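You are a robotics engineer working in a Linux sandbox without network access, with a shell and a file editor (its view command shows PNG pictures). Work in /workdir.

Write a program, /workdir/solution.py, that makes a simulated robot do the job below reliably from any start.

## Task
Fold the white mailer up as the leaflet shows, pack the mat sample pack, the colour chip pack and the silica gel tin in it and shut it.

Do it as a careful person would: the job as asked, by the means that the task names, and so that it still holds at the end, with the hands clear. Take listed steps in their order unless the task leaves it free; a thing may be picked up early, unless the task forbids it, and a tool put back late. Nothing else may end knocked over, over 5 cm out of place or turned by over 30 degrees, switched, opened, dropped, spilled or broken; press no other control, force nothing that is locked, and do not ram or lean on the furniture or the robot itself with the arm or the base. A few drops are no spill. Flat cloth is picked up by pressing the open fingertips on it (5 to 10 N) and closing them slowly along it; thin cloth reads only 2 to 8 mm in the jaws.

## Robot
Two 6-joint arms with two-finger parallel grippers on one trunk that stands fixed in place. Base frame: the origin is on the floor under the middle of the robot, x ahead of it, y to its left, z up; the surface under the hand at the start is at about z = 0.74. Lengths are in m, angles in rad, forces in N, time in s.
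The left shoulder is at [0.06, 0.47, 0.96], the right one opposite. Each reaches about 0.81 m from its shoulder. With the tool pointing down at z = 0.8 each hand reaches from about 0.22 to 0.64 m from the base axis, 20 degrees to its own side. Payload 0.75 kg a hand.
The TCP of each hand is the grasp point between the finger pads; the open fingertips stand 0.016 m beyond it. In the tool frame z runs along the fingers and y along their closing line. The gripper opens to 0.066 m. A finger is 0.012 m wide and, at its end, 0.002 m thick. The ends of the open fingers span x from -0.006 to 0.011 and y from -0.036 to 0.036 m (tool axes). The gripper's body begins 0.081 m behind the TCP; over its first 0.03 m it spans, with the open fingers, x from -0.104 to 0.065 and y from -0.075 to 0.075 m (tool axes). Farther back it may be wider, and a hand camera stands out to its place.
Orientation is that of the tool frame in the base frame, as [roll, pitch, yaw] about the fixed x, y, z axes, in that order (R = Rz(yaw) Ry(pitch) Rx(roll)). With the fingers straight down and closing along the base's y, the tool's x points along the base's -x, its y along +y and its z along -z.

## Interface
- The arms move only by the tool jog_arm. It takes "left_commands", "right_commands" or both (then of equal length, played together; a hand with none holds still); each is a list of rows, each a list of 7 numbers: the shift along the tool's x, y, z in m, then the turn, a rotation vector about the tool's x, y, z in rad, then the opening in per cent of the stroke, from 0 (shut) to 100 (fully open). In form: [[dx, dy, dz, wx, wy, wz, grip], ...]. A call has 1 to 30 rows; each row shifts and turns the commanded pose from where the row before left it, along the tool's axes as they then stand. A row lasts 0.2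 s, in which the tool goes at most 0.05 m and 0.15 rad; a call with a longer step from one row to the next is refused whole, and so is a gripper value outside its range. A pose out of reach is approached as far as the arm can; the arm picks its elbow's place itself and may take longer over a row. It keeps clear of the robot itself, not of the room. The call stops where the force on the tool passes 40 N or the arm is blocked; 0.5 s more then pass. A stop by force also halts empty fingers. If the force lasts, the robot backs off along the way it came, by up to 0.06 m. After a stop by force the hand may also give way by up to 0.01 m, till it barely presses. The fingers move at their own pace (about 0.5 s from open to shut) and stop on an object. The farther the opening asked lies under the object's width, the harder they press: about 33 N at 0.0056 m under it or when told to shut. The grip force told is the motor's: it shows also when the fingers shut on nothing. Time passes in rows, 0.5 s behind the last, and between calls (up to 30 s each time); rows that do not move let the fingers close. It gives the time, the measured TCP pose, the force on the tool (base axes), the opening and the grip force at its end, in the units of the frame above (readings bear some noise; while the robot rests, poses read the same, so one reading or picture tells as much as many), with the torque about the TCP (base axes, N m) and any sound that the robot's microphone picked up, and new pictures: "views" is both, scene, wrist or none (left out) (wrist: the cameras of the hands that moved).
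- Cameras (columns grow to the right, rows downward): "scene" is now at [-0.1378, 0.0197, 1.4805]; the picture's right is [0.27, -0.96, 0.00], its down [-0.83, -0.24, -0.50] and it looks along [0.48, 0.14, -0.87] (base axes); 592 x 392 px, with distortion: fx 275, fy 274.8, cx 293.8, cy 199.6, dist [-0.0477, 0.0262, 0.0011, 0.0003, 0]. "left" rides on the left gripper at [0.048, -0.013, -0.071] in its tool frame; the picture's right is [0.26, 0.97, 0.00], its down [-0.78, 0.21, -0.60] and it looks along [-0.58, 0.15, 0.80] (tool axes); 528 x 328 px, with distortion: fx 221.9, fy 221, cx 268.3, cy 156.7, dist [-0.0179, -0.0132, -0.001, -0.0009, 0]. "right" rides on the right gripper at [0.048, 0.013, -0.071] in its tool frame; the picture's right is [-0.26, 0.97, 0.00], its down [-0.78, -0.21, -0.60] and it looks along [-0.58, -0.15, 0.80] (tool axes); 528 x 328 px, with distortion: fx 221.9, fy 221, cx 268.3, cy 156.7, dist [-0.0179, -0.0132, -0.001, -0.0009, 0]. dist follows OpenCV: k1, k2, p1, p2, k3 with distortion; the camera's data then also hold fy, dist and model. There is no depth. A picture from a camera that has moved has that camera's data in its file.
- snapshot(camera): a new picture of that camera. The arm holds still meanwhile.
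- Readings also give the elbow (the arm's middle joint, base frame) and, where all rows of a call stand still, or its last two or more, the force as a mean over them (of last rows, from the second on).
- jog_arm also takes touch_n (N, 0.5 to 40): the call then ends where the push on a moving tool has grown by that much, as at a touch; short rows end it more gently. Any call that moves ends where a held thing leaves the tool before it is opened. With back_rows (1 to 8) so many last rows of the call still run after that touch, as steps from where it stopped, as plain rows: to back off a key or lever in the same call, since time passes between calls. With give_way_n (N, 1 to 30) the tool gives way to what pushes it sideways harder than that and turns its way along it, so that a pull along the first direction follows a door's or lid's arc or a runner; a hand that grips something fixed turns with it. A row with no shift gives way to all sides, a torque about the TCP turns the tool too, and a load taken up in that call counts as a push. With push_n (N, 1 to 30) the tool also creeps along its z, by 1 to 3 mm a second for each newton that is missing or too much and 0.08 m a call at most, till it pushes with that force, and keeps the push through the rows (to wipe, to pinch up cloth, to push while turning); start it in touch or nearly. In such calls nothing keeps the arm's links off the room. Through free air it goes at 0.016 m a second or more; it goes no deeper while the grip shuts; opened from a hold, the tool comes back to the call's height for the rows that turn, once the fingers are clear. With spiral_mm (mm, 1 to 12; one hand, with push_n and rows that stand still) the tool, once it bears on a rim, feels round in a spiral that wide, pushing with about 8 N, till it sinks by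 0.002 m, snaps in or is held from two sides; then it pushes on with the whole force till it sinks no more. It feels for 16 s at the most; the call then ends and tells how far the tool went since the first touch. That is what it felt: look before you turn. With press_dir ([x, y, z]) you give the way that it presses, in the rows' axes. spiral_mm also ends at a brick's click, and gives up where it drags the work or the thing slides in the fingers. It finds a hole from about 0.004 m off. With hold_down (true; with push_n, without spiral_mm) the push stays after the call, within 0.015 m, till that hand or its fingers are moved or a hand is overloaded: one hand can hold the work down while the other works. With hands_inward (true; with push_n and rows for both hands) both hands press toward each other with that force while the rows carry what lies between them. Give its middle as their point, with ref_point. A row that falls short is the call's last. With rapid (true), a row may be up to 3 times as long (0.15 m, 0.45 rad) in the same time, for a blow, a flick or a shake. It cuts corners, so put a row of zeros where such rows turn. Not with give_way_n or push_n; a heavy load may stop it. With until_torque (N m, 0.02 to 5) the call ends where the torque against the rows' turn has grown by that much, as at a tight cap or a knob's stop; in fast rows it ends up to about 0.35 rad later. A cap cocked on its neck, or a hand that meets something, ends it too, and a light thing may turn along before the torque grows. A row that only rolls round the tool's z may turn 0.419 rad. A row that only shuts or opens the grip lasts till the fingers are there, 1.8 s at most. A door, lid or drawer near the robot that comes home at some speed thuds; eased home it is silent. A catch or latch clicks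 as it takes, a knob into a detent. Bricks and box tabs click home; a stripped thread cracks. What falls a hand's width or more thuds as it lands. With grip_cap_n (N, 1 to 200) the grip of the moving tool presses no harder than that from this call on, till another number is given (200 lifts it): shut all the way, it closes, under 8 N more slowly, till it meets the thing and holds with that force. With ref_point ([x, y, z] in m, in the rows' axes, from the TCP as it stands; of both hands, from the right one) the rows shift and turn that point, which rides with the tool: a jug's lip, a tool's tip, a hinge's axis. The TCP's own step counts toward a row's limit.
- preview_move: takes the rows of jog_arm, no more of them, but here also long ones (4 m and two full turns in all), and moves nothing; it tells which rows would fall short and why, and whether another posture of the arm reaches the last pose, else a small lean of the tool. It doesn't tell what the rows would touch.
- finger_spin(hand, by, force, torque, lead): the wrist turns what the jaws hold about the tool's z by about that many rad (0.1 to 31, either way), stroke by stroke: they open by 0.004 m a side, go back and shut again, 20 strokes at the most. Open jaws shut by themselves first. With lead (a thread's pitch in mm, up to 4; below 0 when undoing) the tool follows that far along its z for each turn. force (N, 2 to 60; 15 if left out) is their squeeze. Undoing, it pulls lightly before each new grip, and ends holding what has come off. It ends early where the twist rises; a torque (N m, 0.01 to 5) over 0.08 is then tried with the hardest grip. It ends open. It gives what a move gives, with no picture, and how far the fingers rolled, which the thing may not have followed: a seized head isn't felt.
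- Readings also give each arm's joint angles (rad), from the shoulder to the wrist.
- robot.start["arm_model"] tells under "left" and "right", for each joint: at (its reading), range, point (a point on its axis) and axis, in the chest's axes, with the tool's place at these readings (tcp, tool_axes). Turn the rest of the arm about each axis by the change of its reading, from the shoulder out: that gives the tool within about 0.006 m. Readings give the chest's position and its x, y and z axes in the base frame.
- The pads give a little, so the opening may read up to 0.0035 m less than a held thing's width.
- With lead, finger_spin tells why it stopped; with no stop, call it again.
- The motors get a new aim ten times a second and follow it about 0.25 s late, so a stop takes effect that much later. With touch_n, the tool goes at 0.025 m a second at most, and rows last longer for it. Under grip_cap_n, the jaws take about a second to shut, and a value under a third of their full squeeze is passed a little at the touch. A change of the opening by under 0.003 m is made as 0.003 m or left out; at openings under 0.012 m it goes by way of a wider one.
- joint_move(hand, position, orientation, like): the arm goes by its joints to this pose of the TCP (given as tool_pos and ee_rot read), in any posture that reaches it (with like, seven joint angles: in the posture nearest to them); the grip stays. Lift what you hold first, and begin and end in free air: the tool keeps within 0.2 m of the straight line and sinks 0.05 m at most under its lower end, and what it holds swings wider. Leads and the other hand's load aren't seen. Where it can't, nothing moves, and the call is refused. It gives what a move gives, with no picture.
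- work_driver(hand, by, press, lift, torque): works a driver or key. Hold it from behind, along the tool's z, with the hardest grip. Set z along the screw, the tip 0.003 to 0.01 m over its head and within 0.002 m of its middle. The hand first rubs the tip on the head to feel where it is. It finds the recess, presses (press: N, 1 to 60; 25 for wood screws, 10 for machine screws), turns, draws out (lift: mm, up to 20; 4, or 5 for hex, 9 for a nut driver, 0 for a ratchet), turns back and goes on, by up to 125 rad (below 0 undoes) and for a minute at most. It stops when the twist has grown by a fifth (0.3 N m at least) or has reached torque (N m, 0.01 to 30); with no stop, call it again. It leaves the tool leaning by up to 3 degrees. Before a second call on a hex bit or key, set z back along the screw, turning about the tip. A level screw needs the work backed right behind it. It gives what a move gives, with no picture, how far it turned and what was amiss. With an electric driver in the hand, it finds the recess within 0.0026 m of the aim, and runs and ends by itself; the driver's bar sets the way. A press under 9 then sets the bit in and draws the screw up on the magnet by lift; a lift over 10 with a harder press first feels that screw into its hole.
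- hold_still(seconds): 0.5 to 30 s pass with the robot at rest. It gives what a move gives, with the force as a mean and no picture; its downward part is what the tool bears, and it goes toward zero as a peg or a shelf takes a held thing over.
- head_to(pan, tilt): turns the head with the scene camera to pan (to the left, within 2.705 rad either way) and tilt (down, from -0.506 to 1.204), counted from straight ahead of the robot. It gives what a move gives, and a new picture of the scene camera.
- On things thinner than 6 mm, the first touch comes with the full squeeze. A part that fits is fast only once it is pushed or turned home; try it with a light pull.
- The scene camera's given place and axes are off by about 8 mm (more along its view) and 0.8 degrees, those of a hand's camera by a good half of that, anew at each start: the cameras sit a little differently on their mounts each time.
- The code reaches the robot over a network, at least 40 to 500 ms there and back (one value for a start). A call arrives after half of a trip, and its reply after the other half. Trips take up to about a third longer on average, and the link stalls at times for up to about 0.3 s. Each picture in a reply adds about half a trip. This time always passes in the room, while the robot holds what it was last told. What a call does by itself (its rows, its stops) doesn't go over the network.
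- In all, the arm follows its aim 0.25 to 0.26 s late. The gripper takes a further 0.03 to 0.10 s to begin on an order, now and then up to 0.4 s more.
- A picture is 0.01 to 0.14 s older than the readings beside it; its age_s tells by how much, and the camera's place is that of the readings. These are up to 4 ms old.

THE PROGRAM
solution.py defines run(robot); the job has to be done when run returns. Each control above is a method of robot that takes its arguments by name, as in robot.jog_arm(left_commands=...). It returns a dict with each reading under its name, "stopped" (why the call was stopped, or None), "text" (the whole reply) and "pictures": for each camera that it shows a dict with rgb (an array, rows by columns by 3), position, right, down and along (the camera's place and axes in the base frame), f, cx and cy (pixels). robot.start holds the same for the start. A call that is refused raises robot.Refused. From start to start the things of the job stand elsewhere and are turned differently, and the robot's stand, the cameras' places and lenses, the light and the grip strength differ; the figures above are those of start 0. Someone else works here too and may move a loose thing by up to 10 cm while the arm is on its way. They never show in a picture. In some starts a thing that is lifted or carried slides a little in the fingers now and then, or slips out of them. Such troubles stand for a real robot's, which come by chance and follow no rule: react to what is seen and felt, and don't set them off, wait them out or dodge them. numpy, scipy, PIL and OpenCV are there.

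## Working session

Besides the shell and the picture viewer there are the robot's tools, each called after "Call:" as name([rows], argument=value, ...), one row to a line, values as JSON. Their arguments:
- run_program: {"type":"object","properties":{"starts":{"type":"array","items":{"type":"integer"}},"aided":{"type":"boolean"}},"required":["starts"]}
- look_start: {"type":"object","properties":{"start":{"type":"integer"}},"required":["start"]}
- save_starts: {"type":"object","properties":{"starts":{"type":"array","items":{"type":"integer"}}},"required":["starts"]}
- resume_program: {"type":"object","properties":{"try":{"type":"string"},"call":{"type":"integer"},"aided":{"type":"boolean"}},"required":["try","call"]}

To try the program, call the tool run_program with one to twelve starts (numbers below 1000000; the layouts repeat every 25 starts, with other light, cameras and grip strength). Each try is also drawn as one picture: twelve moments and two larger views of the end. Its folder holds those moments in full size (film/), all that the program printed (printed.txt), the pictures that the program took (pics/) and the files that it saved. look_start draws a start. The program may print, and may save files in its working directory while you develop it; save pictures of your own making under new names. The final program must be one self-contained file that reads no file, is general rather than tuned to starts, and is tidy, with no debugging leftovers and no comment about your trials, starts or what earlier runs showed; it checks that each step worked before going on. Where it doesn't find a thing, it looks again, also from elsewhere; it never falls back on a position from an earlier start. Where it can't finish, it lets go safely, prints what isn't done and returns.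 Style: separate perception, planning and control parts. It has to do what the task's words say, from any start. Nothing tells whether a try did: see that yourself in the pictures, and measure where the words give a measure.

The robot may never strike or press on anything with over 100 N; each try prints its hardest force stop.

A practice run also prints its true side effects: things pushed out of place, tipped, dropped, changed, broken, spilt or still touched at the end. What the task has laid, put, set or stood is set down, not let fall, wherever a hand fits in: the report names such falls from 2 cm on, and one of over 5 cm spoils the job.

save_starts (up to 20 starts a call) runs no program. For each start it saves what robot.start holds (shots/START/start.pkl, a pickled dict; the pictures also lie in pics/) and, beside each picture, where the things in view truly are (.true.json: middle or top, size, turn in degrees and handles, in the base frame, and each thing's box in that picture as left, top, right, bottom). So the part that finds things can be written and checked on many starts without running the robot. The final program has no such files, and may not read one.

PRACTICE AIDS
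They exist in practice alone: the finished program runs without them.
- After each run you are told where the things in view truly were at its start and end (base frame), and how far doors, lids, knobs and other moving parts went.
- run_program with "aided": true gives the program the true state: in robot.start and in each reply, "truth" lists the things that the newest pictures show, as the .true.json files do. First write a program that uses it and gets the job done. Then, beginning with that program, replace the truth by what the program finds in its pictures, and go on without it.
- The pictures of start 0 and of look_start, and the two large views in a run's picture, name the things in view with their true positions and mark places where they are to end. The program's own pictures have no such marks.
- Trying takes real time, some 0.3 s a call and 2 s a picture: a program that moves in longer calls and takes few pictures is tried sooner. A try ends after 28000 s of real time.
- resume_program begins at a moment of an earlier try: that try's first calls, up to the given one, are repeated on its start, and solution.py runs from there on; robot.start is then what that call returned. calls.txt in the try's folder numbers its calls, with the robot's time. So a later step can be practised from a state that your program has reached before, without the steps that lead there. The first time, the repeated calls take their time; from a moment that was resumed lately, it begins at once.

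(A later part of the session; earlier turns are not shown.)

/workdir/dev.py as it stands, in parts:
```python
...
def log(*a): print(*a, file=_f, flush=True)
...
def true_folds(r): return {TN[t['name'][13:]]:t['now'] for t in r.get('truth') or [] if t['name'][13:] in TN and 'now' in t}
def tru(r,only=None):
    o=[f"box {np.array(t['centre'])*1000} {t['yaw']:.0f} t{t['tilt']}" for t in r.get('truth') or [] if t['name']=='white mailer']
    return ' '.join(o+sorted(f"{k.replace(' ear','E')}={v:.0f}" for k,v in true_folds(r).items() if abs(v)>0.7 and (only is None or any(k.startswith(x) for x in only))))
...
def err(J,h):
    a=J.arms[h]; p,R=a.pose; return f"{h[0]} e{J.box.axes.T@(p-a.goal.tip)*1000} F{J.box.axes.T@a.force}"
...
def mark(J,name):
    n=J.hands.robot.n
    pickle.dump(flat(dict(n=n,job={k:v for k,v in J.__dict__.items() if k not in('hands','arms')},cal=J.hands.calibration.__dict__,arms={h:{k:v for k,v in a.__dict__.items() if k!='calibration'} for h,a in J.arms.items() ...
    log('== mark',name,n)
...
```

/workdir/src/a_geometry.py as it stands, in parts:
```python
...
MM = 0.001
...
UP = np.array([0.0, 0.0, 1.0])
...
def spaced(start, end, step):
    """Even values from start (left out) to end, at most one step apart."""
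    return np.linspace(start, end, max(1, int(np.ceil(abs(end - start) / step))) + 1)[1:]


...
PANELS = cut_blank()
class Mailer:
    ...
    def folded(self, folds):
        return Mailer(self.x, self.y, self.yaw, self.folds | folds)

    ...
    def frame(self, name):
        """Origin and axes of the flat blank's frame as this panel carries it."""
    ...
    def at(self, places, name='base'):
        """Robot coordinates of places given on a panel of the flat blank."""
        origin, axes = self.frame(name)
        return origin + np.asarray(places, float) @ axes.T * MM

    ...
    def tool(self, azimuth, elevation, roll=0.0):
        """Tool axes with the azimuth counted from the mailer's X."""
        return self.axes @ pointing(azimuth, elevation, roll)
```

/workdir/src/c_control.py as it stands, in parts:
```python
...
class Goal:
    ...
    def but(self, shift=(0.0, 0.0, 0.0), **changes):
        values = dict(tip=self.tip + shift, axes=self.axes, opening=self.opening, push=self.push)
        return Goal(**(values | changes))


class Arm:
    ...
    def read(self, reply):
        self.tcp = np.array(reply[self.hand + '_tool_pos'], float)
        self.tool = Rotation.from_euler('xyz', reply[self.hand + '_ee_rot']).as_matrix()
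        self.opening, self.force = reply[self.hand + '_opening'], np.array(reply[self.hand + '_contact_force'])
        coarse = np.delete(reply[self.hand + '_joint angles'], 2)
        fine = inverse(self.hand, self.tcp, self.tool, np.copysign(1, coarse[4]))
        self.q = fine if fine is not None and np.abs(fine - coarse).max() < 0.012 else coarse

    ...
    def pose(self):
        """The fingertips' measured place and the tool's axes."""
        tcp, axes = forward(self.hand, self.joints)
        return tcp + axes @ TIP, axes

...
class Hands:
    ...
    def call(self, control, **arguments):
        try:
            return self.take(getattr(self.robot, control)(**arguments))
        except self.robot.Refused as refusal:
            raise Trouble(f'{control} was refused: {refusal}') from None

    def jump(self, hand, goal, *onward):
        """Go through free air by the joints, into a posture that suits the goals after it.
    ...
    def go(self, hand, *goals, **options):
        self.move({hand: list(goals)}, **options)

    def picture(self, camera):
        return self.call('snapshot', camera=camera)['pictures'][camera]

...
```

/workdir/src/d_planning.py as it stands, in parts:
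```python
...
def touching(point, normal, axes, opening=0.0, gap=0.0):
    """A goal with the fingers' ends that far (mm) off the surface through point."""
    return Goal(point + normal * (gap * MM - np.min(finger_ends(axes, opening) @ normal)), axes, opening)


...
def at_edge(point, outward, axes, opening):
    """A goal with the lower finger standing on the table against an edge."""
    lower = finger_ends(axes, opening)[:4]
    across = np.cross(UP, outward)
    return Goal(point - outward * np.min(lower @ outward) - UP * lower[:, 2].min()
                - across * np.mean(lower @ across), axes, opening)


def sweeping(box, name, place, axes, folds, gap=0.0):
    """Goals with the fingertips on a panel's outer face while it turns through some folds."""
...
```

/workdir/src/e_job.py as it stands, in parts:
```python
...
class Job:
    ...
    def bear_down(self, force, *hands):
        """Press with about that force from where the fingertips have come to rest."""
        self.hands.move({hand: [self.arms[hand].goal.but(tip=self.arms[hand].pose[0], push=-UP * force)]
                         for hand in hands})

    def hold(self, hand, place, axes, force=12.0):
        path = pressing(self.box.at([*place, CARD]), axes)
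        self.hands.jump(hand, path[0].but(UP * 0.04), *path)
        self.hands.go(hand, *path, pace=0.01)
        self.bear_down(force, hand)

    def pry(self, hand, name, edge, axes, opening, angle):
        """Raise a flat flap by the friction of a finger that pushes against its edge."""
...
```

```bash
cd /workdir && cat src/d_planning.py src/e_job.py dev.py exp.py mk.sh lg.sh
```

```text
# ======================================================================================
# Planning
# ======================================================================================

def parked(hand):
    return Goal([0.27, 0.42 * SIDE[hand], 0.98], pointing(-25 * SIDE[hand], 85))


def viewpoint(hand, target, swing, elevation, roll, distance):
    """A goal from which the hand's camera looks at a target, or as near to it as is in reach."""
    side = SIDE[hand]
    axes = pointing(bearing(hand, target) + swing * side, elevation, roll * side)
    eye = target - distance * axes @ [-0.577, 0.153 * side, 0.802]
    tip = eye + axes @ (TIP - [0.048, -0.013 * side, -0.071])
    tip[2] = max(tip[2], TABLE + 0.09)
    for _ in range(20):
        q = posture(hand, tip, axes)
        if q is not None and q[2] > 0.45 and q[4] > 0.25:
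            return Goal(tip, axes)
        tip[:2] += 0.015 * unit(shoulder(hand)[:2] - tip[:2])
    return None


def finger_ends(axes, opening):
    """Corners of the fingers' ends from the point between them; those of the lower finger first."""
    ends = [np.array([[x * MM, side * (opening / 2 + y * MM), 0.0] for x in (-5.5, 5.5) for y in (0, 2.6)]) @ axes.T
            for side in (1, -1)]
    return np.vstack(sorted(ends, key=lambda corners: corners[:, 2].min()))


def touching(point, normal, axes, opening=0.0, gap=0.0):
    """A goal with the fingers' ends that far (mm) off the surface through point."""
    return Goal(point + normal * (gap * MM - np.min(finger_ends(axes, opening) @ normal)), axes, opening)


def pressing(point, axes, opening=0.0):
    """Goals that set the fingertips on a level surface."""
    return [touching(point, UP, axes, opening, gap) for gap in (30, 5, -1.5)]


def at_edge(point, outward, axes, opening):
    """A goal with the lower finger standing on the table against an edge."""
    lower = finger_ends(axes, opening)[:4]
    across = np.cross(UP, outward)
    return Goal(point - outward * np.min(lower @ outward) - UP * lower[:, 2].min()
                - across * np.mean(lower @ across), axes, opening)


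def sweeping(box, name, place, axes, folds, gap=0.0):
    """Goals with the fingertips on a panel's outer face while it turns through some folds."""
    goals = []
    for fold in folds:
        shape = box.folded({name: fold})
        goals.append(touching(shape.at([*place, 0], name), -shape.frame(name)[1][:, 2], axes, gap=gap))
    return goals


# ------------------------------------------------------------------ sliding the flat blank

BENCH = (0.40, 0.0, -np.pi / 2)          # where the mailer is worked on: lid away from the robot
BALANCE = np.array([0.0, 70.0, 0.0])     # the blank is turned about this place


def slid(blank, target, share):
    """The blank that share of the way to a target pose."""
    yaw = blank.yaw + share * wrap(target.yaw - blank.yaw)
    middle = (1 - share) * blank.at(BALANCE) + share * target.at(BALANCE)
    return blank.placed(*(middle - rot_z(yaw) @ BALANCE * MM)[:2], yaw)


def plan_slide(blank, target):
    """A place on the blank for each hand's fingertips, and the blank's poses as far as they take it."""
    tools = {hand: pointing(-85 * SIDE[hand], 66) for hand in SIDE}
    poses = [slid(blank, target, share) for share in np.linspace(0, 1, 13)]
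    best = (0, 0.0, None)
    for middle in (10, 45):
        for angle in np.radians(np.arange(0, 360, 10)):
            arm = 98 * np.array([np.cos(angle), np.sin(angle), 0])
            places = {hand: [0, middle, CARD] + SIDE[hand] * arm for hand in SIDE}
            count, squareness = 0, np.inf
            for pose in poses:
                tips = {hand: pose.at(places[hand]) for hand in SIDE}
                apart = tips['left'][1] - tips['right'][1]
                if apart < 0.15 or any(tip[0] < 0.275 or posture(hand, tip, tools[hand]) is None
                                       for hand, tip in tips.items()):
                    break
                count, squareness = count + 1, min(squareness, apart)
            best = max(best, (count, squareness - middle * 1e-4, places), key=lambda option: option[:2])
    if best[0] < 2:
        raise Trouble('the blank lies out of reach')
    return best[2], tools, poses[:best[0]]


# ======================================================================================
# The job
# ======================================================================================

class Job:
    def __init__(self, robot):
        self.hands = Hands(robot)
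        self.arms = self.hands.arms
        self.box = None

    # ------------------------------------------------------------------------ getting ready

    def park(self):
        for hand in SIDE:
            self.hands.jump(hand, parked(hand))

    def find_flat_blank(self):
        for pan, tilt in ((0.0, 0.98), (0.35, 0.9), (-0.35, 0.9), (0.0, 0.7)):
            view = self.hands.look_from_head(pan, tilt)
            blank, score = find_blank(view)
            if score > 0.6:
                self.box = Fit([view], blank, doubt=(10 * MM, 0.06), widths=(4, 3, 2.5)).mailer
                return
        raise Trouble('the flat mailer is not to be seen')

    def calibrate(self):
        """Learn the arms' errors from pictures of the flat blank in various postures."""
        outlooks = ((0, 88, 0, 0.27), (-25, 62, 90, 0.24), (20, 60, 140, 0.25), (25, 62, -90, 0.24),
                    (-20, 60, -140, 0.25), (-35, 72, 0, 0.26), (0, 75, 60, 0.26), (0, 75, -60, 0.26))
        for hand, arm in self.arms.items():
            used = 0
            for outlook in outlooks:
                goal = viewpoint(hand, self.box.at([0, 50, 0]), *outlook)
                if goal is None or used == 6:
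                    continue
                self.hands.jump(hand, goal)
                picture = self.hands.picture(hand)
                blank = self.hands.calibration.add(hand, picture, arm.q, arm.seat(picture), arm.opening, self.box)
                if blank is not None:
                    self.box, used = blank, used + 1
            self.hands.jump(hand, parked(hand))
            if used < 3:
                raise Trouble(f'the {hand} camera does not make out the blank')

    def locate_blank(self):
        """Find the flat blank again through both hands' cameras."""
        views = []
        for hand in SIDE:
            goal = viewpoint(hand, self.box.at([0, 30, 0]), -15, 85, 0, 0.3)
            self.hands.jump(hand, goal.but(opening=STROKE))
            views.append(self.hands.look(hand))
        self.box = Fit(views, self.box, doubt=(15 * MM, 0.1), widths=(20, 12, 8, 5, 3, 2.5)).mailer

    def slide_blank(self, target):
        """Press on the blank with both hands and take it toward a target pose."""
        places, tools, poses = plan_slide(self.box, target)
        paths = {hand: pressing(self.box.at(places[hand]), tools[hand]) for hand in SIDE}
        for hand, path in paths.items():
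            self.hands.jump(hand, path[0].but(UP * 0.03), *path)
        self.hands.move(paths, pace=0.012)
        self.bear_down(10.0, *SIDE)
        pressed = {hand: self.arms[hand].goal for hand in SIDE}
        held = {hand: self.box.local(self.arms[hand].pose[0]) for hand in SIDE}
        self.hands.move({hand: [pressed[hand].but(pose.at(held[hand]) - self.box.at(held[hand])) for pose in poses]
                         for hand in SIDE}, pace=0.012)
        for _ in range(3):
            lags = {hand: (poses[-1].at(held[hand]) - self.arms[hand].pose[0]) * [1, 1, 0] for hand in SIDE}
            if max(map(np.linalg.norm, lags.values())) < 2.5 * MM:
                break
            self.hands.move({hand: [self.arms[hand].goal.but(np.clip(lags[hand], -0.012, 0.012))] for hand in SIDE},
                            pace=0.004)
        self.release(*SIDE)
        self.box = poses[-1]

    def release(self, *hands):
        """Ease off where the fingertips are, then lift them."""
        paths = {}
        for hand in hands:
            eased = self.arms[hand].goal.but(tip=self.arms[hand].pose[0], push=np.zeros(3))
            paths[hand] = [eased, eased.but(UP * 0.006), eased.but(UP * 0.06)]
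        self.hands.move(paths, pace=0.015)

    def bear_down(self, force, *hands):
        """Press with about that force from where the fingertips have come to rest."""
        self.hands.move({hand: [self.arms[hand].goal.but(tip=self.arms[hand].pose[0], push=-UP * force)]
                         for hand in hands})

    def hold(self, hand, place, axes, force=12.0):
        path = pressing(self.box.at([*place, CARD]), axes)
        self.hands.jump(hand, path[0].but(UP * 0.04), *path)
        self.hands.go(hand, *path, pace=0.01)
        self.bear_down(force, hand)

    def pry(self, hand, name, edge, axes, opening, angle):
        """Raise a flat flap by the friction of a finger that pushes against its edge."""
        arm, box = self.arms[hand], self.box
        outward = box.frame(name)[1] @ PANELS[name].outward
        goal = at_edge(box.at([*edge, 0], name), outward, axes, opening)
        path = [goal.but(outward * 7 * MM + UP * up * MM) for up in (30, 4, -1.0)]
        self.hands.jump(hand, path[0].but(UP * 0.04), *path, goal.but(UP * 0.05 - outward * 0.03))
        self.hands.go(hand, *path, pace=0.008)
        self.bear_down(1.0, hand)
        start = arm.goal
        for depth in np.arange(3, 18, 1.5) * MM:
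            before = arm.pose[0]
            self.hands.go(hand, start.but(-outward * depth, push=-UP * 1.0 - outward * 1.0), pace=0.002)
            lag = (arm.pose[0] - arm.goal.tip) @ outward
            log('    feel', round(depth * 1000, 1), box.axes.T @ (arm.pose[0] - goal.tip) * 1000, err(self, hand))
            if lag > 3.5 * MM and (before - arm.pose[0]) @ outward < 0.5 * MM:
                break
        stuck = arm.pose[0] - box.at([*edge, 1], name)
        goals = []
        for fold in spaced(0, angle, 4):
            shape = box.folded({name: fold})
            inward = -shape.frame(name)[1] @ PANELS[name].outward
            goals.append(goal.but(tip=shape.at([*edge, 1], name) + stuck + inward * 2 * MM, push=inward * 4.0))
        return goals


# ---------------------------------------------------------------- development harness
import pickle, os, time, traceback
np.set_printoptions(precision=1, suppress=True, linewidth=220)
_f = open('log.txt', 'w')
def log(*a): print(*a, file=_f, flush=True)
TN={'front wall':'front','back wall':'back','lid':'lid','tuck flap':'tuck'}
for _w,_m in (('left','-'),('right','+')):
    for _a,_b in (('outer wall','outer'),('wall top','top'),('inner wall','inner'),('front ear','front ear'),('back ear','back ear'),('lid wing','wing')): TN[f'{_w} {_a}']=_b+_m
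def true_folds(r): return {TN[t['name'][13:]]:t['now'] for t in r.get('truth') or [] if t['name'][13:] in TN and 'now' in t}
def tru(r,only=None):
    o=[f"box {np.array(t['centre'])*1000} {t['yaw']:.0f} t{t['tilt']}" for t in r.get('truth') or [] if t['name']=='white mailer']
    return ' '.join(o+sorted(f"{k.replace(' ear','E')}={v:.0f}" for k,v in true_folds(r).items() if abs(v)>0.7 and (only is None or any(k.startswith(x) for x in only))))
class Proxy:
    def __init__(s,robot,n=0): s.robot=robot; s.n=n; s.start=robot.start; s.Refused=robot.Refused; s.last=robot.start; s.pic=None
    def __getattr__(s,name):
        def f(**k):
            r=getattr(s.robot,name)(**k); s.n+=1; s.last=r
            if r.get('pictures'): s.pic=r
            ex=[l[:200] for l in r['text'].split('\n') if l and not l.startswith(('clock','left_','right_','chest','head','left joints','right joints','stops so'))]
            if ex and name!='snapshot': log('   !',s.n,*ex)
            return r
        return f
def keep(J,view,tag=''):
    """store a view with the truth for offline work"""
    pickle.dump(dict(picture=view.picture,place=view.place,axes=view.axes,doubt=view.doubt,truth=J.hands.robot.last.get('truth'),box=(J.box.x,J.box.y,J.box.yaw,J.box.folds) if J.box else None,
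        arms={h:(a.pose,a.opening) for h,a in J.arms.items()}),open(f'view{J.hands.robot.n:03d}{tag}.pkl','wb'))
def err(J,h):
    a=J.arms[h]; p,R=a.pose; return f"{h[0]} e{J.box.axes.T@(p-a.goal.tip)*1000} F{J.box.axes.T@a.force}"
def flat(o):
    if isinstance(o,dict): return {k:flat(v) for k,v in o.items()}
    if type(o) in (list,tuple): return type(o)(flat(v) for v in o)
    if type(o).__name__ in ('Goal','Mailer','Pack'): return ('OBJ',type(o).__name__,flat(o.__dict__))
    return o
def unflat(o):
    if isinstance(o,dict): return {k:unflat(v) for k,v in o.items()}
    if type(o) is tuple and len(o)==3 and isinstance(o[0],str) and o[0]=='OBJ':
        x=object.__new__(globals()[o[1]]); x.__dict__.update(unflat(o[2])); return x
    if type(o) in (list,tuple): return type(o)(unflat(v) for v in o)
    return o
def mark(J,name):
    n=J.hands.robot.n
    pickle.dump(flat(dict(n=n,job={k:v for k,v in J.__dict__.items() if k not in('hands','arms')},cal=J.hands.calibration.__dict__,arms={h:{k:v for k,v in a.__dict__.items() if k!='calibration'} for h,a in J.arms.items()})),open(f'mark_{name}.pkl','wb'))
    log('== mark',name,n)
def run(robot):
    t0=time.time(); P=Proxy(robot); J=Job(P)
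    if RESUME:
        s=unflat(pickle.load(open('/workdir/runs/'+RESUME,'rb'))); P.n=s['n']; J.__dict__.update(s['job']); J.hands.calibration.__dict__.update(s['cal'])
        for h,a in J.arms.items(): a.__dict__.update(s['arms'][h])
    try: exp(J)
    except Exception: log(traceback.format_exc()[-900:])
    log('calls',P.n,'time',round(time.time()-t0))
RESUME=None
RESUME='013_start7/mark_bench.pkl'
def exp(J):
    H=J.hands; B=J.box
    def see(tag): H.picture('scene'); log(tag,err(J,'right'),tru(H.robot.last))
    J.slide_blank(Mailer(*BENCH)); see('slid'); H.move({h:[J.arms[h].goal.but([0,0.08*SIDE[h],0.08],opening=STROKE)] for h in SIDE})
    if not globals().get('DRY'): J.locate_blank()
    B=J.box; log(B.origin*1000,np.degrees(B.yaw)); J.park(); mark(J,'bench')
    J.hold('left',(-5,40),B.tool(-25,48,-90)); log(err(J,'left'))
    L=J.pry('right','front',(25,-112.7),B.tool(90,80,ROLL),0.036,56)
    for i in range(0,14,4): H.go('right',*L[i:i+4],pace=0.004); see(f'pry {min(56,4*i+16)}')
    out=B.axes@[0,-1,0]; c=L[-1].but(push=[0,0,0])
    H.go('right',c.but(out*0.02+UP*0.005),c.but(out*0.03+UP*0.03),pace=0.01); see('released')
    A=B.tool(178,58,90)
    low=touching(B.at([25,-122,2]),UP,A)
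    H.jump('right',low.but(UP*0.08),low,*sweeping(B,'front',(25,-100),A,np.arange(10,170,8)))
    for top in (70,90,110,130,150,165):
        S=sweeping(B,'front',(25,-100),A,np.r_[np.arange(12,top-3,8),top])
        H.go('right',low,*S,pace=0.008); see(f'to {top}')
        H.go('right',*S[::-1][:-2],pace=0.015); see('   back')
    H.call('hold_still',seconds=25); see('25 s later')
ROLL=90
cd /workdir; cat src/[a-e]_*.py dev.py "$@" > solution.py; python -m pyflakes solution.py 2>/dev/null | grep -v 'imported but\|redefinition' ; python -c "import ast;ast.parse(open('solution.py').read())"
cd /workdir; d=$(ls -d runs/* | tail -1); echo $d; ln -sfn $d last; cat $d/log.txt
```

```bash
cd /workdir && cat src/b_perception.py; cat dry.py hand.py lib.py mont.py; ls runs; ls start0 start0/pics
```

```text
# ======================================================================================
# Perception
# ======================================================================================

class View:
    """A picture, its lens, and the best known pose of its camera."""

    def __init__(self, picture, place=None, axes=None, doubt=(8 * MM, 0.014)):
        self.picture, self.doubt = picture, doubt
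        self.place, self.axes = given_pose(picture) if place is None else (place, axes)
        self.rgb = np.asarray(picture['rgb'])[..., :3]
        self.red, self.green, self.blue = (gaussian_filter(self.rgb[..., c].astype(np.float32), 0.7)
                                           for c in range(3))
        self.white = max(np.percentile(self.blue, 97), 120.0)
        self.card = (self.blue > 0.7 * self.red) & (self.blue > 0.42 * self.white) & (self.red > 0.7 * self.blue)
        self.wood = (self.blue < 0.66 * self.red) & (self.green > self.blue) & (self.red > 0.2 * self.white)

    def pose(self, nudge=None):
        if nudge is None:
            return self.place, self.axes
        return self.place + nudge[:3], turn(nudge[3:]) @ self.axes

    def project(self, points, nudge=None):
        """Pixels of points; those behind the camera land far outside the picture."""
        place, axes = self.pose(nudge)
        seen = (np.asarray(points) - place) @ axes
        depth = np.maximum(seen[..., 2], 1e-4)
        x, y = seen[..., 0] / depth, seen[..., 1] / depth
        lens = self.picture
        k1, k2, p1, p2 = lens.get('dist', (0, 0, 0, 0))[:4]
        r2 = np.minimum(x * x + y * y, 2.5)
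        gain = 1 + k1 * r2 + k2 * r2 * r2
        return np.stack([lens['f'] * (x * gain + 2 * p1 * x * y + p2 * (r2 + 2 * x * x)) + lens['cx'],
                         lens.get('fy', lens['f']) * (y * gain + p1 * (r2 + 2 * y * y) + 2 * p2 * x * y)
                         + lens['cy']], -1)

    def inside(self, pixels, margin=3):
        size = np.array(self.rgb.shape[1::-1])
        return np.all((pixels >= margin) & (pixels <= size - 1 - margin), -1)

    @staticmethod
    def sample(image, pixels):
        return map_coordinates(image.astype(np.float32, copy=False), [pixels[..., 1], pixels[..., 0]], order=1)


def given_pose(picture):
    left, _, right = np.linalg.svd(np.column_stack([picture['right'], picture['down'], picture['along']]))
    return np.array(picture['position'], float), left @ right


# ------------------------------------------------------------------- finding the flat blank

def table_grid(step, height, xs=(-0.1, 0.95), ys=(-0.7, 0.7)):
    """Points of a level grid at a height over the table; rows run along x, columns along y."""
    x, y = np.meshgrid(np.arange(*xs, step), np.arange(*ys, step), indexing='ij')
    return np.stack([x, y, np.full(x.shape, TABLE + height)], -1)


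def find_blank(view, near=None):
    """The flat blank's rough pose by its outline, and how much of it is in evidence (0 to 1)."""
    step, half = 5 * MM, 62
    grid = table_grid(step, CARD * MM)
    pixels = view.project(grid)
    evidence = view.sample(view.card, pixels) - view.sample(view.wood, pixels)
    allowed = True if near is None else np.linalg.norm(grid - near.origin, axis=-1) < 0.13
    yaws = np.radians(np.arange(0, 360, 3)) if near is None else near.yaw + np.radians(np.arange(-12, 13, 3))
    best = (-np.inf, None)
    for yaw in yaws:
        shape, blank = np.zeros((2 * half + 1,) * 2, np.uint8), Mailer(0, 0, yaw)
        for name in PANELS:
            corners = blank.face(name)[:, 1::-1] / step + half
            cv2.fillConvexPoly(shape, np.round(corners * 8).astype(np.int32), 1, shift=3)
        rim = cv2.dilate(shape, np.ones((9, 9), np.uint8)) - shape
        pattern = (shape / shape.sum() - rim / rim.sum()).astype(np.float32) / 2
        score = cv2.filter2D(evidence, -1, pattern, borderType=cv2.BORDER_CONSTANT) * allowed
        spot = np.unravel_index(score.argmax(), score.shape)
        if score[spot] > best[0]:
            best = (score[spot], Mailer(*grid[spot][:2], wrap(yaw)))
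    return best[1], best[0]


# ------------------------------------------------------------ fitting the mailer to its edges

def rim_points(name, step=4.0):
    """Points along a panel's outline with their outward normals, but for the notch and tabs."""
    outline, points, normals = PANELS[name].outline, [], []
    for a, b in zip(outline, np.roll(outline, -1, 0)):
        count = int(np.linalg.norm(b - a) / step)
        points += [a + (b - a) * (i + 0.5) / count for i in range(count)]
        normals += [unit([b[1] - a[1], a[0] - b[0]])] * count
    points, normals = np.array(points), np.array(normals)
    x, y = np.abs(points).T
    keep = ~((points[:, 1] < -110) & (x < 13)) & ~((x > 224) & (np.abs(y - 27.5) < 12))
    return points[keep], np.c_[normals, np.zeros(len(normals))][keep]


RIMS = {name: rim_points(name) for name in PANELS}


def first_hit(mailer, place, points, skip=None, grow=0.0):
    """How far along the rays from place (1 at the points) card is met; inf where none is."""
    nearest = np.full(len(points), np.inf)
    for name, panel in PANELS.items():
        if name == skip:
            continue
        start = mailer.local(place, name)
        rays = mailer.local(points, name) - start
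        sides = unit(np.roll(panel.outline, -1, 0) - panel.outline)
        inward = np.c_[-sides[:, 1], sides[:, 0]]
        for height in (0.0, CARD):
            with np.errstate(divide='ignore', invalid='ignore'):
                along = (height - start[2]) / rays[:, 2]
                spots = start[:2] + along[:, None] * rays[:, :2]
                hit = (along > 0) & np.all(spots @ inward.T > np.sum(panel.outline * inward, 1) - grow, 1)
            nearest = np.where(hit, np.minimum(nearest, along), nearest)
    return nearest


class Outline:
    """The points of the mailer's outline that a view should show against the table."""

    def __init__(self, view, mailer, nudge=None, names=PANELS):
        place = view.pose(nudge)[0]
        self.parts = []
        for name in names:
            flat, normals = RIMS[name]
            eye = mailer.local(place, name)
            points = np.c_[flat, np.full(len(flat), CARD if eye[2] > CARD / 2 else 0.0)]
            self.parts.append((name, points, normals))
        points, beyond = self.points(mailer), self.points(mailer, 6.0)
        along = np.concatenate([mailer.at(p + np.cross(UP, n), name) for name, p, n in self.parts])
        pixels = view.project(points, nudge)
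        tangents = unit(view.project(along, nudge) - pixels)
        normals = tangents[:, ::-1] * [1, -1]
        apart = np.sum((view.project(beyond, nudge) - pixels) * normals, 1)
        self.keep = (view.inside(pixels) & (np.abs(apart) > 0.6) & (first_hit(mailer, place, points) > 0.98)
                     & np.isinf(first_hit(mailer, place, self.points(mailer, 4.5))))
        self.pixels, self.normals = pixels[self.keep], (normals * np.sign(apart)[:, None])[self.keep]
        self.names = np.concatenate([[name] * len(p) for name, p, _ in self.parts])[self.keep]

    def points(self, mailer, beyond=0.0):
        return np.concatenate([mailer.at(p + beyond * n, name) for name, p, n in self.parts])


def seek_edges(view, pixels, normals, width):
    """Along each normal: the offset at which card gives way to table, and whether there is one."""
    steps = np.arange(-width - 3, width + 3.01, 0.5)
    line = pixels[:, None] + steps[:, None] * normals[:, None]
    blue = view.sample(view.blue, line)
    fall = blue[:, 5:-7] - blue[:, 7:-5]
    plausible = (view.sample(view.card, line)[:, :-12] > 0.5) & (view.sample(view.wood, line)[:, 12:] > 0.5)
    offsets = steps[6:-6]
    best = np.argmax(fall * plausible * (1 - 0.4 * (offsets / width) ** 2), 1)
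    rows, index = np.arange(len(best)), np.clip(best, 1, fall.shape[1] - 2)
    before, peak, after = (fall[rows, index + k] for k in (-1, 0, 1))
    found = plausible[rows, index] & (peak > 0.04 * view.white) & (best == index) & (peak >= np.maximum(before, after))
    return offsets[index] + 0.25 * (before - after) / np.minimum(before - 2 * peak + after, -1e-6), found


def solve(residuals, values, sigmas, scale, rounds=3):
    """Robust least squares about zero priors. Gives the values and their information."""
    for _ in range(rounds):
        errors = residuals(values)
        slopes = np.column_stack([(residuals(values + probe) - errors) / 0.02
                                  for probe in np.diag(sigmas * 0.02)])
        weights = 1 / (1 + (errors / scale) ** 2) / max(scale, 0.8) ** 2
        information = slopes.T @ (slopes * weights[:, None]) + np.eye(len(values))
        values = values - sigmas * np.linalg.solve(information, slopes.T @ (weights * errors) + values / sigmas)
    return values, information / np.outer(sigmas, sigmas)


class Fit:
    """The mailer fitted to the edges in some views, whose cameras may each be a little off."""

    def __init__(self, views, mailer, loose=(), doubt=(5 * MM, 0.05), widths=(8, 5, 3, 2.5), fold_doubt=12.0):
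        def model(values):
            folds = {name: mailer.folds[name] + change for name, change in zip(loose, values[3:])}
            return mailer.folded(folds).placed(*(values[:3] + [mailer.x, mailer.y, mailer.yaw]))

        def nudges(values):
            return values[3 + len(loose):].reshape(-1, 6)

        def residuals(values):
            shape = model(values)
            return np.concatenate([
                np.sum((view.project(outline.points(shape)[outline.keep][found], nudge) - targets) * normals, 1)
                for view, nudge, (outline, found, targets, normals) in zip(views, nudges(values), matches)])

        sigmas = np.concatenate([[doubt[0], doubt[0], doubt[1]], [fold_doubt] * len(loose),
                                 *[np.repeat(view.doubt, 3) for view in views]])
        values = np.zeros(len(sigmas))
        for width in widths:
            matches = []
            for view, nudge in zip(views, nudges(values)):
                outline = Outline(view, model(values), nudge)
                offsets, found = seek_edges(view, outline.pixels, outline.normals, width)
                targets = outline.pixels + offsets[:, None] * outline.normals
                matches.append((outline, found, targets[found], outline.normals[found]))
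            values, self.information = solve(residuals, values, sigmas, width / 4, 2)
        self.mailer, self.nudges = model(values), nudges(values)
        self.agreeing = int(np.sum(np.abs(residuals(values)) < 1.2))
        self.expected = sum(len(match[1]) for match in matches)


# ----------------------------------------------------------------------- calibrating a hand

def fit_fingers(view, opening):
    """The nudge of a hand's camera that lays the open fingers on their outline.

    The view's pose is given in the tool frame. Gives the nudge and its information.
    """
    shade = gaussian_filter(np.minimum(view.rgb.max(2), 0.55 * view.white).astype(np.float32), 0.8)
    nudge, sigmas = np.zeros(6), np.repeat([3.5 * MM, 0.006], 3)
    for width in (16, 10, 6, 3, 3):
        points, targets, normals = [], [], []
        for side in (1, -1):
            corners = finger_corners(opening, side)
            pixels = view.project(corners, nudge)
            hull = cv2.convexHull(pixels.astype(np.float32), returnPoints=False)[:, 0]
            for i, j in zip(hull, np.roll(hull, -1)):
                length = np.linalg.norm(pixels[j] - pixels[i])
                if min(i, j) > 3 or length < 8:
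                    continue
                parts = np.arange(3.5, length - 3, 3) / length
                edge = corners[i] + parts[:, None] * (corners[j] - corners[i])
                normal = unit(pixels[j] - pixels[i])[::-1] * [1, -1]
                normal *= np.sign(normal @ (pixels[i] - pixels.mean(0)))
                steps = np.arange(-width, width + 0.1, 0.25)
                line = view.project(edge, nudge)[:, None] + steps[:, None] * normal
                profile = view.sample(shade, line)
                rise = profile[:, 4:] - profile[:, :-4]
                found = rise.max(1) > 14
                points += list(edge[found])
                targets += list(line[np.arange(len(line)), rise.argmax(1) + 2][found])
                normals += [normal] * found.sum()
        if len(points) < 30:
            return np.zeros(6), np.diag(sigmas ** -2.0)
        nudge, information = solve(lambda n: np.sum((view.project(points, n) - targets) * normals, 1),
                                   nudge, sigmas, width / 3)
    return nudge, information


class Calibration:
    """What the motors cannot tell: each joint's offset, and how each camera sits on its hand."""

    OFFSET_DOUBT = np.array([12, 16, 14, 30, 25, 25]) * 1e-3

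    def __init__(self):
        self.offsets = {hand: np.zeros(6) for hand in SIDE}
        self.mounts = {hand: np.zeros(6) for hand in SIDE}
        self.finger_fits = {hand: [] for hand in SIDE}
        self.sightings = []

    @staticmethod
    def camera(hand, q, seat, offsets, mount):
        tcp, axes = forward(hand, q + offsets)
        return tcp + axes @ (seat[0] + mount[:3]), axes @ turn(mount[3:]) @ seat[1]

    def view(self, hand, picture, q, seat, doubt=(1.2 * MM, 0.004)):
        return View(picture, *self.camera(hand, q, seat, self.offsets[hand], self.mounts[hand]), doubt)

    def add(self, hand, picture, q, seat, opening, blank):
        """Take in a picture of the flat blank. Gives the blank's improved pose, or None."""
        view = self.view(hand, picture, q, seat, (15 * MM, 0.06))
        seen = find_blank(view, blank)[0]
        fit = Fit([view], seen, doubt=(1e-6, 1e-6), widths=(18, 12, 8, 5, 3, 3))
        if fit.agreeing < 70:
            return None
        self.finger_fits[hand].append(fit_fingers(View(picture, *seat), opening))
        place, axes = view.pose(fit.nudges[0])
        spread = np.linalg.inv(fit.information[3:, 3:]) + np.diag(np.repeat([0.8 * MM, 0.003], 3) ** 2)
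        weight = np.linalg.cholesky(np.linalg.inv(spread)).T
        self.sightings.append((hand, q, seat, seen.axes.T @ (place - seen.origin), seen.axes.T @ axes,
                               weight @ np.kron(np.eye(2), seen.axes)))
        return self.adjust(blank)

    def adjust(self, blank):
        """Find the offsets, mounts and blank's pose that best explain all sightings."""
        def unpack(values):
            return ({hand: values[12 * i:12 * i + 12].reshape(2, 6) for i, hand in enumerate(SIDE)},
                    blank.placed(*(values[24:] + [blank.x, blank.y, blank.yaw])))

        def residuals(values):
            arms, pose = unpack(values)
            errors = [values[24:] / [0.02, 0.02, 0.05]]
            for hand, (offsets, mount) in arms.items():
                errors += [offsets / self.OFFSET_DOUBT, priors[hand][1] @ (mount - priors[hand][0])]
            for hand, q, seat, seen_place, seen_axes, weight in self.sightings:
                place, axes = self.camera(hand, q, seat, *arms[hand])
                errors.append(weight @ np.r_[pose.axes.T @ (place - pose.origin) - seen_place,
                                             turn_of(pose.axes.T @ axes @ seen_axes.T)])
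            return np.concatenate(errors)

        priors = {}
        for hand, fits in self.finger_fits.items():
            fits = fits or [(np.zeros(6), np.diag(np.repeat([3.5 * MM, 0.006], 3) ** -2.0))]
            priors[hand] = (np.median([nudge for nudge, _ in fits], 0),
                            np.linalg.cholesky(np.mean([information for _, information in fits], 0)).T)
        start = np.concatenate([np.r_[self.offsets[hand], self.mounts[hand]] for hand in SIDE] + [np.zeros(3)])
        arms, pose = unpack(least_squares(residuals, start, loss='soft_l1', f_scale=2.0, x_scale=0.01,
                                          max_nfev=12).x)
        for hand, (offsets, mount) in arms.items():
            self.offsets[hand], self.mounts[hand] = offsets, mount
        return pose
# dry run of solution.py's exp with a perfect robot: python dry.py
import os,sys,pickle; os.makedirs('/tmp/dry',exist_ok=True); os.chdir('/tmp/dry')
G={}; exec(compile(open('/workdir/solution.py').read(),'solution.py','exec'),G); exec(open('/workdir/hand.py').read(),G); np=G['np']
class Fake:
    class Refused(Exception): pass
    def __init__(s): s.d=pickle.load(open('/workdir/shots/7/start.pkl','rb')); s.d['text']=''; s.start=s.d
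    def __getattr__(s,n): return lambda **k: dict(s.d,pictures={} if n in('jog_arm','joint_move') else s.d['pictures'])
H=G['Hands']; om=H.move; A=G['Arm']; oro=A.row_to; trace=[]
def row_to(s,g): trace.append((s.hand,g,s.solve(g))); return oro(s,g)
A.row_to=row_to
def move(s,paths,*a,**k):
    trace.clear(); cur={h:x.goal for h,x in s.arms.items()}; om(s,paths,*a,**k)
    T={h:[t for t in trace if t[0]==h] for h in paths}; n=len(next(iter(T.values()))); gap=(999,''); low=(999,'')
    for i in list(range(0,n,2))+[n-1]:
        for h in T:
            cur[h]=T[h][i][1]; low=min(low,*[(round((v[:,2].min()-.74)*1000),k) for k,v in G['placed_points'](h,cur[h]).items() if k!='fing'])
        gap=min(gap,G['hand_gap'](cur['left'],cur['right']))
    if gap[0]<15 or low[0]<12: print('  WARN call',s.robot.n,list(paths),'gap',gap,'low',low)
H.move=move
A.pose=property(lambda s:(s.goal.tip,s.goal.axes) if s.goal else (np.zeros(3),np.eye(3)))
G['DRY']=True; G['err']=lambda J,h:''; G['run'](Fake()); t=open('log.txt').read().split('\n'); print('\n'.join(t[-int(sys.argv[1]) if len(sys.argv)>1 else -6:]))
# rough hand model for dry checks
def _boxpts(lo,hi,st=8):
    g=np.stack(np.meshgrid(*[np.linspace(a,b,max(2,int((b-a)/st)+1)) for a,b in zip(lo,hi)],indexing='ij'),-1).reshape(-1,3)
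    return g[np.any((g==lo)|(g==hi),1)]/1000
def hand_points(h,opening):
    o=opening*500; P={'cam':_boxpts((33,-13*SIDE[h]-15,-105),(65,-13*SIDE[h]+15,-66)),'body':_boxpts((-38,-max(52,o+42),-150),(38,max(52,o+42),-81)),'d405':_boxpts((-104,-25,-140),(-38,25,-81)),'wrist':_boxpts((-30,-30,-220),(30,30,-150))}
    F=[]
    for s in(1,-1):
        for L in np.arange(0.01,97,4):
            c=finger_corners(opening,s,L)[4:]; c[:,0]=np.clip(c[:,0],-.036,.027)
            u,v=np.meshgrid(*[np.linspace(0,1,2+int(L/12))]*2); u=u.reshape(-1,1);v=v.reshape(-1,1); F.append((c[0]*(1-v)+c[1]*v)*(1-u)+(c[2]*(1-v)+c[3]*v)*u)
    P['fing']=np.vstack(F); return P
def placed_points(h,g): return {k:g.tip+(v-TIP)@g.axes.T for k,v in hand_points(h,g.opening).items()}
def hand_gap(gl,gr):
    from scipy.spatial import cKDTree
    if np.linalg.norm(gl.tip-gr.tip)>0.42: return (999,'')
    A=placed_points('left',gl);B=placed_points('right',gr); T=cKDTree(np.vstack(list(B.values())))
    return min((round(T.query(v)[0].min()*1000),k) for k,v in A.items())
import pickle,time,json,glob,sys
for _f in sorted(glob.glob('/workdir/src/[a-e]_*.py')): exec(compile(open(_f).read(),_f,'exec'))
np.set_printoptions(precision=1,suppress=True,linewidth=200)
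def save(n,im): cv2.imwrite('/workdir/v/'+n+'.png',im[...,::-1])
def seat_of(r,h):
    P=np.array(r[h+'_tool_pos']);S=Rotation.from_euler('xyz',r[h+'_ee_rot']).as_matrix();c,R=given_pose(r['pictures'][h])
    return inverse(h,P,S),(S.T@(c-P),S.T@R)
def draw(view,m,nudge=None,sc=2,im=None,col=(255,0,0)):
    if im is None: im=cv2.resize(view.rgb,None,fx=sc,fy=sc,interpolation=cv2.INTER_CUBIC)
    pl=view.pose(nudge)[0]
    for n in PANELS:
        f,_=RIMS[n]; P=m.at(np.c_[f,np.full(len(f),CARD if m.local(pl,n)[2]>1.5 else 0)],n); ok=first_hit(m,pl,P)>0.97
        uv=view.project(P,nudge); ok&=view.inside(uv)
        for u in (uv[ok]+.5)*sc-.5: cv2.circle(im,(int(round(u[0])),int(round(u[1]))),1 if sc>1 else 0,col,-1)
    return im
import sys,glob
from PIL import Image, ImageDraw
# mont.py out cols scale files...
out,cols,sc=sys.argv[1],int(sys.argv[2]),float(sys.argv[3])
fs=sys.argv[4:]
ims=[Image.open(f).convert('RGB') for f in fs]
w=int(max(i.width for i in ims)*sc);h=int(max(i.height for i in ims)*sc)
W=Image.new('RGB',(w*cols,h*((len(ims)+cols-1)//cols)))
for j,(f,i) in enumerate(zip(fs,ims)):
    i=i.resize((int(i.width*sc),int(i.height*sc)),Image.LANCZOS)
    ImageDraw.Draw(i).text((3,3),f.split('/')[-1][:-4],fill=(255,255,0))
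    W.paste(i,((j%cols)*w,(j//cols)*h))
W.save(out)
003_start7
004_start7
005_start7
006_start7
007_start7
008_start15
008_start7
008_start8
009_start7
010_start7
011_start7
012_start7
013_start7
014_start7
015_start7
016_start7
017_start7
start0:
pics

start0/pics:
000_left.json
000_left.png
000_right.json
000_right.png
000_scene.json
000_scene.png
```

```bash
cd /workdir && sed -i 's/^ROLL=90/ROLL=-90/' exp.py && sh mk.sh exp.py && python dry.py 3; sed -i 's/^ROLL=-90/ROLL=90/' exp.py && sh mk.sh exp.py && python dry.py 3; ls v | head -50
```

```text
25 s later  
calls 108 time 7

25 s later  
calls 108 time 5

a.png
b.png
m0.png
m1.png
m2.png
```

View /workdir/start0/pics/000_scene.png

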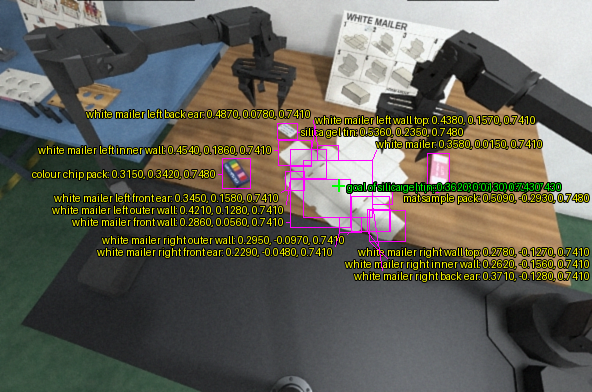

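```bash
cd /workdir && sed -i 's/^ROLL=90/ROLL=-90/' exp.py && sh mk.sh exp.py
```

```text
(no output)
```

Call:
resume_program(try="013_start7", call=45, aided=true)

```text
start 7: the program ran to its end; ended at 216 s after 64 calls; force stops 0; side effects: sm box is still touched; picture: runs/018_start7/film.png
truly, at the start (base frame, m): white mailer middle [0.354, 0.041, 0.741], turned -92.0 degrees; mat sample pack middle [0.621, -0.254, 0.748], turned 118.0 degrees; white mailer inside top [0.358, 0.041, 0.743], turned -92.0 degrees; colour chip pack middle [0.417, 0.331, 0.748], turned -97.0 degrees; silica gel tin middle [0.554, 0.305, 0.748], turned -56.0 degrees; white mailer left inner wall middle [0.36, 0.237, 0.741], turned to 0.0 degrees (shut 90.0, open 0.0); white mailer right front ear middle [0.269, -0.075, 0.741], turned to -0.0 degrees (shut 90.0, open 0.0); white mailer right outer wall middle [0.351, -0.088, 0.741], turned to -0.0 degrees (shut 90.0, open 0.0); white mailer left wall top middle [0.359, 0.204, 0.741], turned to 0.0 degrees (shut 90.0, open 0.0); white mailer right wall top middle [0.35, -0.122, 0.741], turned to 0.0 degrees (shut 90.0, open 0.0); white mailer right inner wall middle [0.349, -0.155, 0.741], turned to 0.0 degrees (shut 90.0, open 0.0); white mailer front wall middle [0.272, 0.043, 0.741], turned to -0.0 degrees (shut 90.0, open 0.0); white mailer left back ear middle [0.439, 0.156, 0.741], turned to 0.0 degrees (shut 90.0, open 0.0); white mailer left outer wall middle [0.358, 0.17, 0.741], turned to -0.0 degrees (shut 90.0, open 0.0); white mailer left lid wing middle [0.522, 0.145, 0.741], turned to 0.0 degrees (shut 90.0, open 0.0); white mailer right back ear middle [0.433, -0.079, 0.741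], turned to 0.0 degrees (shut 90.0, open 0.0)
truly, at the end (base frame, m): white mailer middle [0.388, 0.007, 0.741], turned -95.0 degrees; mat sample pack middle [0.621, -0.254, 0.748], turned 118.0 degrees; white mailer inside top [0.392, 0.006, 0.743], turned -95.0 degrees; colour chip pack middle [0.417, 0.331, 0.748], turned -97.0 degrees; silica gel tin middle [0.554, 0.305, 0.748], turned -56.0 degrees; white mailer back wall middle [0.471, -0.001, 0.741], turned to 0.0 degrees (shut 90.0, open 0.0); white mailer front wall middle [0.306, 0.014, 0.742], turned to 0.0 degrees (shut 90.0, open 0.0); white mailer right front ear middle [0.296, -0.103, 0.742], turned to 0.0 degrees (shut 90.0, open 0.0); white mailer left back ear middle [0.48, 0.117, 0.742], turned to 0.1 degrees (shut 90.0, open 0.0); white mailer lid middle [0.552, -0.008, 0.741], turned to -0.0 degrees (shut 90.0, open 0.0); white mailer left outer wall middle [0.4, 0.135, 0.741], turned to 0.0 degrees (shut 90.0, open 0.0); white mailer right back ear middle [0.458, -0.118, 0.742], turned to 0.0 degrees (shut 90.0, open 0.0); white mailer right outer wall middle [0.376, -0.122, 0.741], turned to 0.0 degrees (shut 90.0, open 0.0); white mailer left lid wing middle [0.562, 0.1, 0.742], turned to 0.0 degrees (shut 90.0, open 0.0); white mailer left front ear middle [0.318, 0.132, 0.742], turned to 0.0 degrees (shut 90.0, open 0.0); white mailer left wall top middle [0.403, 0.169, 0.742], turned to 0.0 degrees (shut 90.0, open 0.0)
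truly, parts that move: white mailer left inner wall turns from 90 (shut) to 0 (open) degrees: 0 at the start, 0 to 0 on the way, 0 at the end; white mailer right front ear turns from 90 (shut) to 0 (open) degrees: -0 at the start, -0 to -0 on the way, 0 at the end; white mailer right outer wall turns from 90 (shut) to 0 (open) degrees: -0 at the start, -0 to -0 on the way, 0 at the end; white mailer left wall top turns from 90 (shut) to 0 (open) degrees: 0 at the start, 0 to 0 on the way, 0 at the end; white mailer right wall top turns from 90 (shut) to 0 (open) degrees: 0 at the start, 0 to 0 on the way, 0 at the end; white mailer right inner wall turns from 90 (shut) to 0 (open) degrees: 0 at the start, 0 to 0 on the way, 0 at the end; white mailer front wall turns from 90 (shut) to 0 (open) degrees: -0 at the start, -0 to 0.1 on the way, 0 at the end; white mailer left back ear turns from 90 (shut) to 0 (open) degrees: 0 at the start, 0 to 0.1 on the way, 0.1 at the end
```

```bash
cd /workdir && sh lg.sh
```

```text
runs/018_start7
slid r e[-0.  -1.3 -1.3] F[ 0.1 -0.5 -3.4] box [388.   6. 742.] -95 t0
[387.4   4.8 740. ] -95.51260513587538
== mark bench 60
l e[ 0.2  0.1 -1.1] F[0.2 1.  6.8]
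    feel 3.0 [ 0.5 -1.1 -1.7] r e[ 1.5  2.9 -1.3] F[ 5.7 -2.7  1.2]
    feel 4.5 [-0.4 -0.9 -1.4] r e[ 0.6  1.5 -1. ] F[ 6.3 -2.6  1.6]
    feel 6.0 [-0.8 -0.9 -1.1] r e[ 0.1  0.1 -0.7] F[ 5.3 -3.   0.1]
    feel 7.5 [-0.8 -1.  -1.3] r e[ 0.2 -1.5 -0.9] F[ 4.1 -2.3  0.8]
    feel 9.0 [-1.1 -0.9 -0.9] r e[-0.2 -3.  -0.5] F[ 5.  -2.2  0.6]
    feel 10.5 [-1.6 -0.8 -0.7] r e[-0.6 -4.4 -0.3] F[ 4.8 -3.5  1.1]
pry 16 r e[ 4.6 11.8 -1.7] F[ 1.  -0.  -2.7] box [388.   7. 741.] -95 t0
pry 32 r e[ 5.2  8.4 -4. ] F[-0.  -0.7 -2.8] box [388.   7. 741.] -95 t0
pry 48 r e[ 5.3  6.8 -4.3] F[-0.5 -0.6 -3.2] box [388.   7. 741.] -95 t0
pry 56 r e[ 4.9  5.2 -4.7] F[-0.4 -0.1 -3. ] box [388.   7. 741.] -95 t0
released r e[-2.3 -0.1  1.2] F[-6.2  1.8 -1.8] box [388.   7. 741.] -95 t0
to 70 r e[ 1.3 -1.6 -2.3] F[ 1.2 -0.7 -3.1] box [388.   7. 741.] -95 t0
   back r e[-1.7 -0.2  2. ] F[-1.5  0.7  1.3] box [388.   7. 741.] -95 t0
to 90 r e[ 1.2 -0.3  0. ] F[ 3.9 -2.3  0.7] box [388.   7. 741.] -95 t0
   back r e[-0.8  1.4  2.3] F[-0.9 -0.1  1.4] box [388.   7. 741.] -95 t0
to 110 r e[ 1.6 -0.1  0.1] F[ 3.3 -3.   1.6] box [388.   7. 741.] -95 t0
   back r e[-0.8  1.1  2.1] F[-0.   1.2  1.8] box [388.   7. 741.] -95 t0
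to 130 r e[ 0.8 -0.6  1. ] F[ 4.  -3.2  1.3] box [388.   7. 741.] -95 t0
   back r e[-0.2  0.4  2.4] F[-0.4  0.6  1.5] box [388.   7. 741.] -95 t0
to 150 r e[ 1.2 -0.7  1.1] F[ 3.3 -2.8  1.8] box [388.   7. 741.] -95 t0
   back r e[0.  0.  3.1] F[-0.6 -0.1  1.1] box [388.   7. 741.] -95 t0
to 165 r e[ 0.8 -1.4  0.7] F[ 3.4 -2.3  1.8] box [388.   7. 741.] -95 t0
   back r e[0.2 0.6 1.7] F[-0.7  0.2  0.8] box [388.   7. 741.] -95 t0
25 s later r e[ 1.9 -1.1 -2. ] F[ 0.8  0.2 -0.1] box [388.   7. 741.] -95 t0
calls 109 time 70
```

```bash
cd /workdir && python - <<'E'
import re
s=open('src/e_job.py').read()
i=s.index("    def pry(")
s=s[:i]+'''    def pry(self, hand, name, edge, axes, opening, angle, force=9.0):
        """Raise a flat flap by the friction of a finger that pushes against its edge."""
        arm, box = self.arms[hand], self.box
        outward = box.frame(name)[1] @ PANELS[name].outward
        goal = at_edge(box.at([*edge, 0], name), outward, axes, opening)
        path = [goal.but(outward * 7 * MM + UP * up * MM) for up in (30, 4, -1.0)]
        self.hands.jump(hand, path[0].but(UP * 0.04), *path, goal.but(UP * 0.05 - outward * 0.03))
        self.hands.go(hand, *path, pace=0.008)
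        goal.tip[2] = arm.pose[0][2]
        self.hands.go(hand, goal.but(push=-UP * 2.0), goal.but(push=-UP * 3.0 - outward * force / 2),
                      goal.but(push=-UP * 3.0 - outward * force), pace=0.002)
        log('    feel', box.axes.T @ (arm.pose[0] - goal.tip) * 1000, err(self, hand))
        stuck = arm.pose[0] - box.at([*edge, 1], name)
        goals = []
        for fold in np.r_[0, spaced(0, angle, 4)]:
            shape = box.folded({name: fold})
            inward = -shape.frame(name)[1] @ PANELS[name].outward
            goals.append(goal.but(tip=shape.at([*edge, 1], name) + stuck, push=inward * force))
        return goals
'''
open('src/e_job.py','w').write(s)
E
cat > exp.py <<'E'
RESUME='018_start7/mark_bench.pkl'
def exp(J):
    H=J.hands; B=J.box
    def see(tag): H.picture('scene'); log(tag,err(J,'right'),tru(H.robot.last))
    J.hold('left',(-5,40),B.tool(-25,48,-90),15); log(err(J,'left')); J.bear_down(24,'left'); log(err(J,'left'))
    L=J.pry('right','front',(25,-112.7),B.tool(90,80,ROLL),0.036,56)
    for i,j in ((0,1),(1,2),(2,3),(3,5),(5,8),(8,11),(11,15)): H.go('right',*L[i:j],pace=0.003); see(f'pry {4*j-4}')
    H.picture('left')
    out=B.axes@[0,-1,0]; c=L[-1].but(push=[0,0,0])
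    H.go('right',c.but(out*0.02+UP*0.005),c.but(out*0.03+UP*0.03),pace=0.01); see('released')
    if true_folds(H.robot.last).get('front',10)<5 and not globals().get('DRY'): return
    mark(J,'pried')
    A=B.tool(178,58,90)
    low=touching(B.at([25,-122,2]),UP,A)
    H.jump('right',low.but(UP*0.08),low,*sweeping(B,'front',(25,-100),A,np.arange(10,170,8)))
    for top in (70,90,110,130,150,165):
        S=sweeping(B,'front',(25,-100),A,np.r_[np.arange(12,top-3,8),top])
        H.go('right',low,*S,pace=0.008); see(f'to {top}')
        H.go('right',*S[::-1][:-2],pace=0.015); see('   back')
    H.call('hold_still',seconds=25); see('25 s later')
ROLL=-90
E
sh mk.sh exp.py; python dry.py 3
```

```text
25 s later  
calls 111 time 5
```

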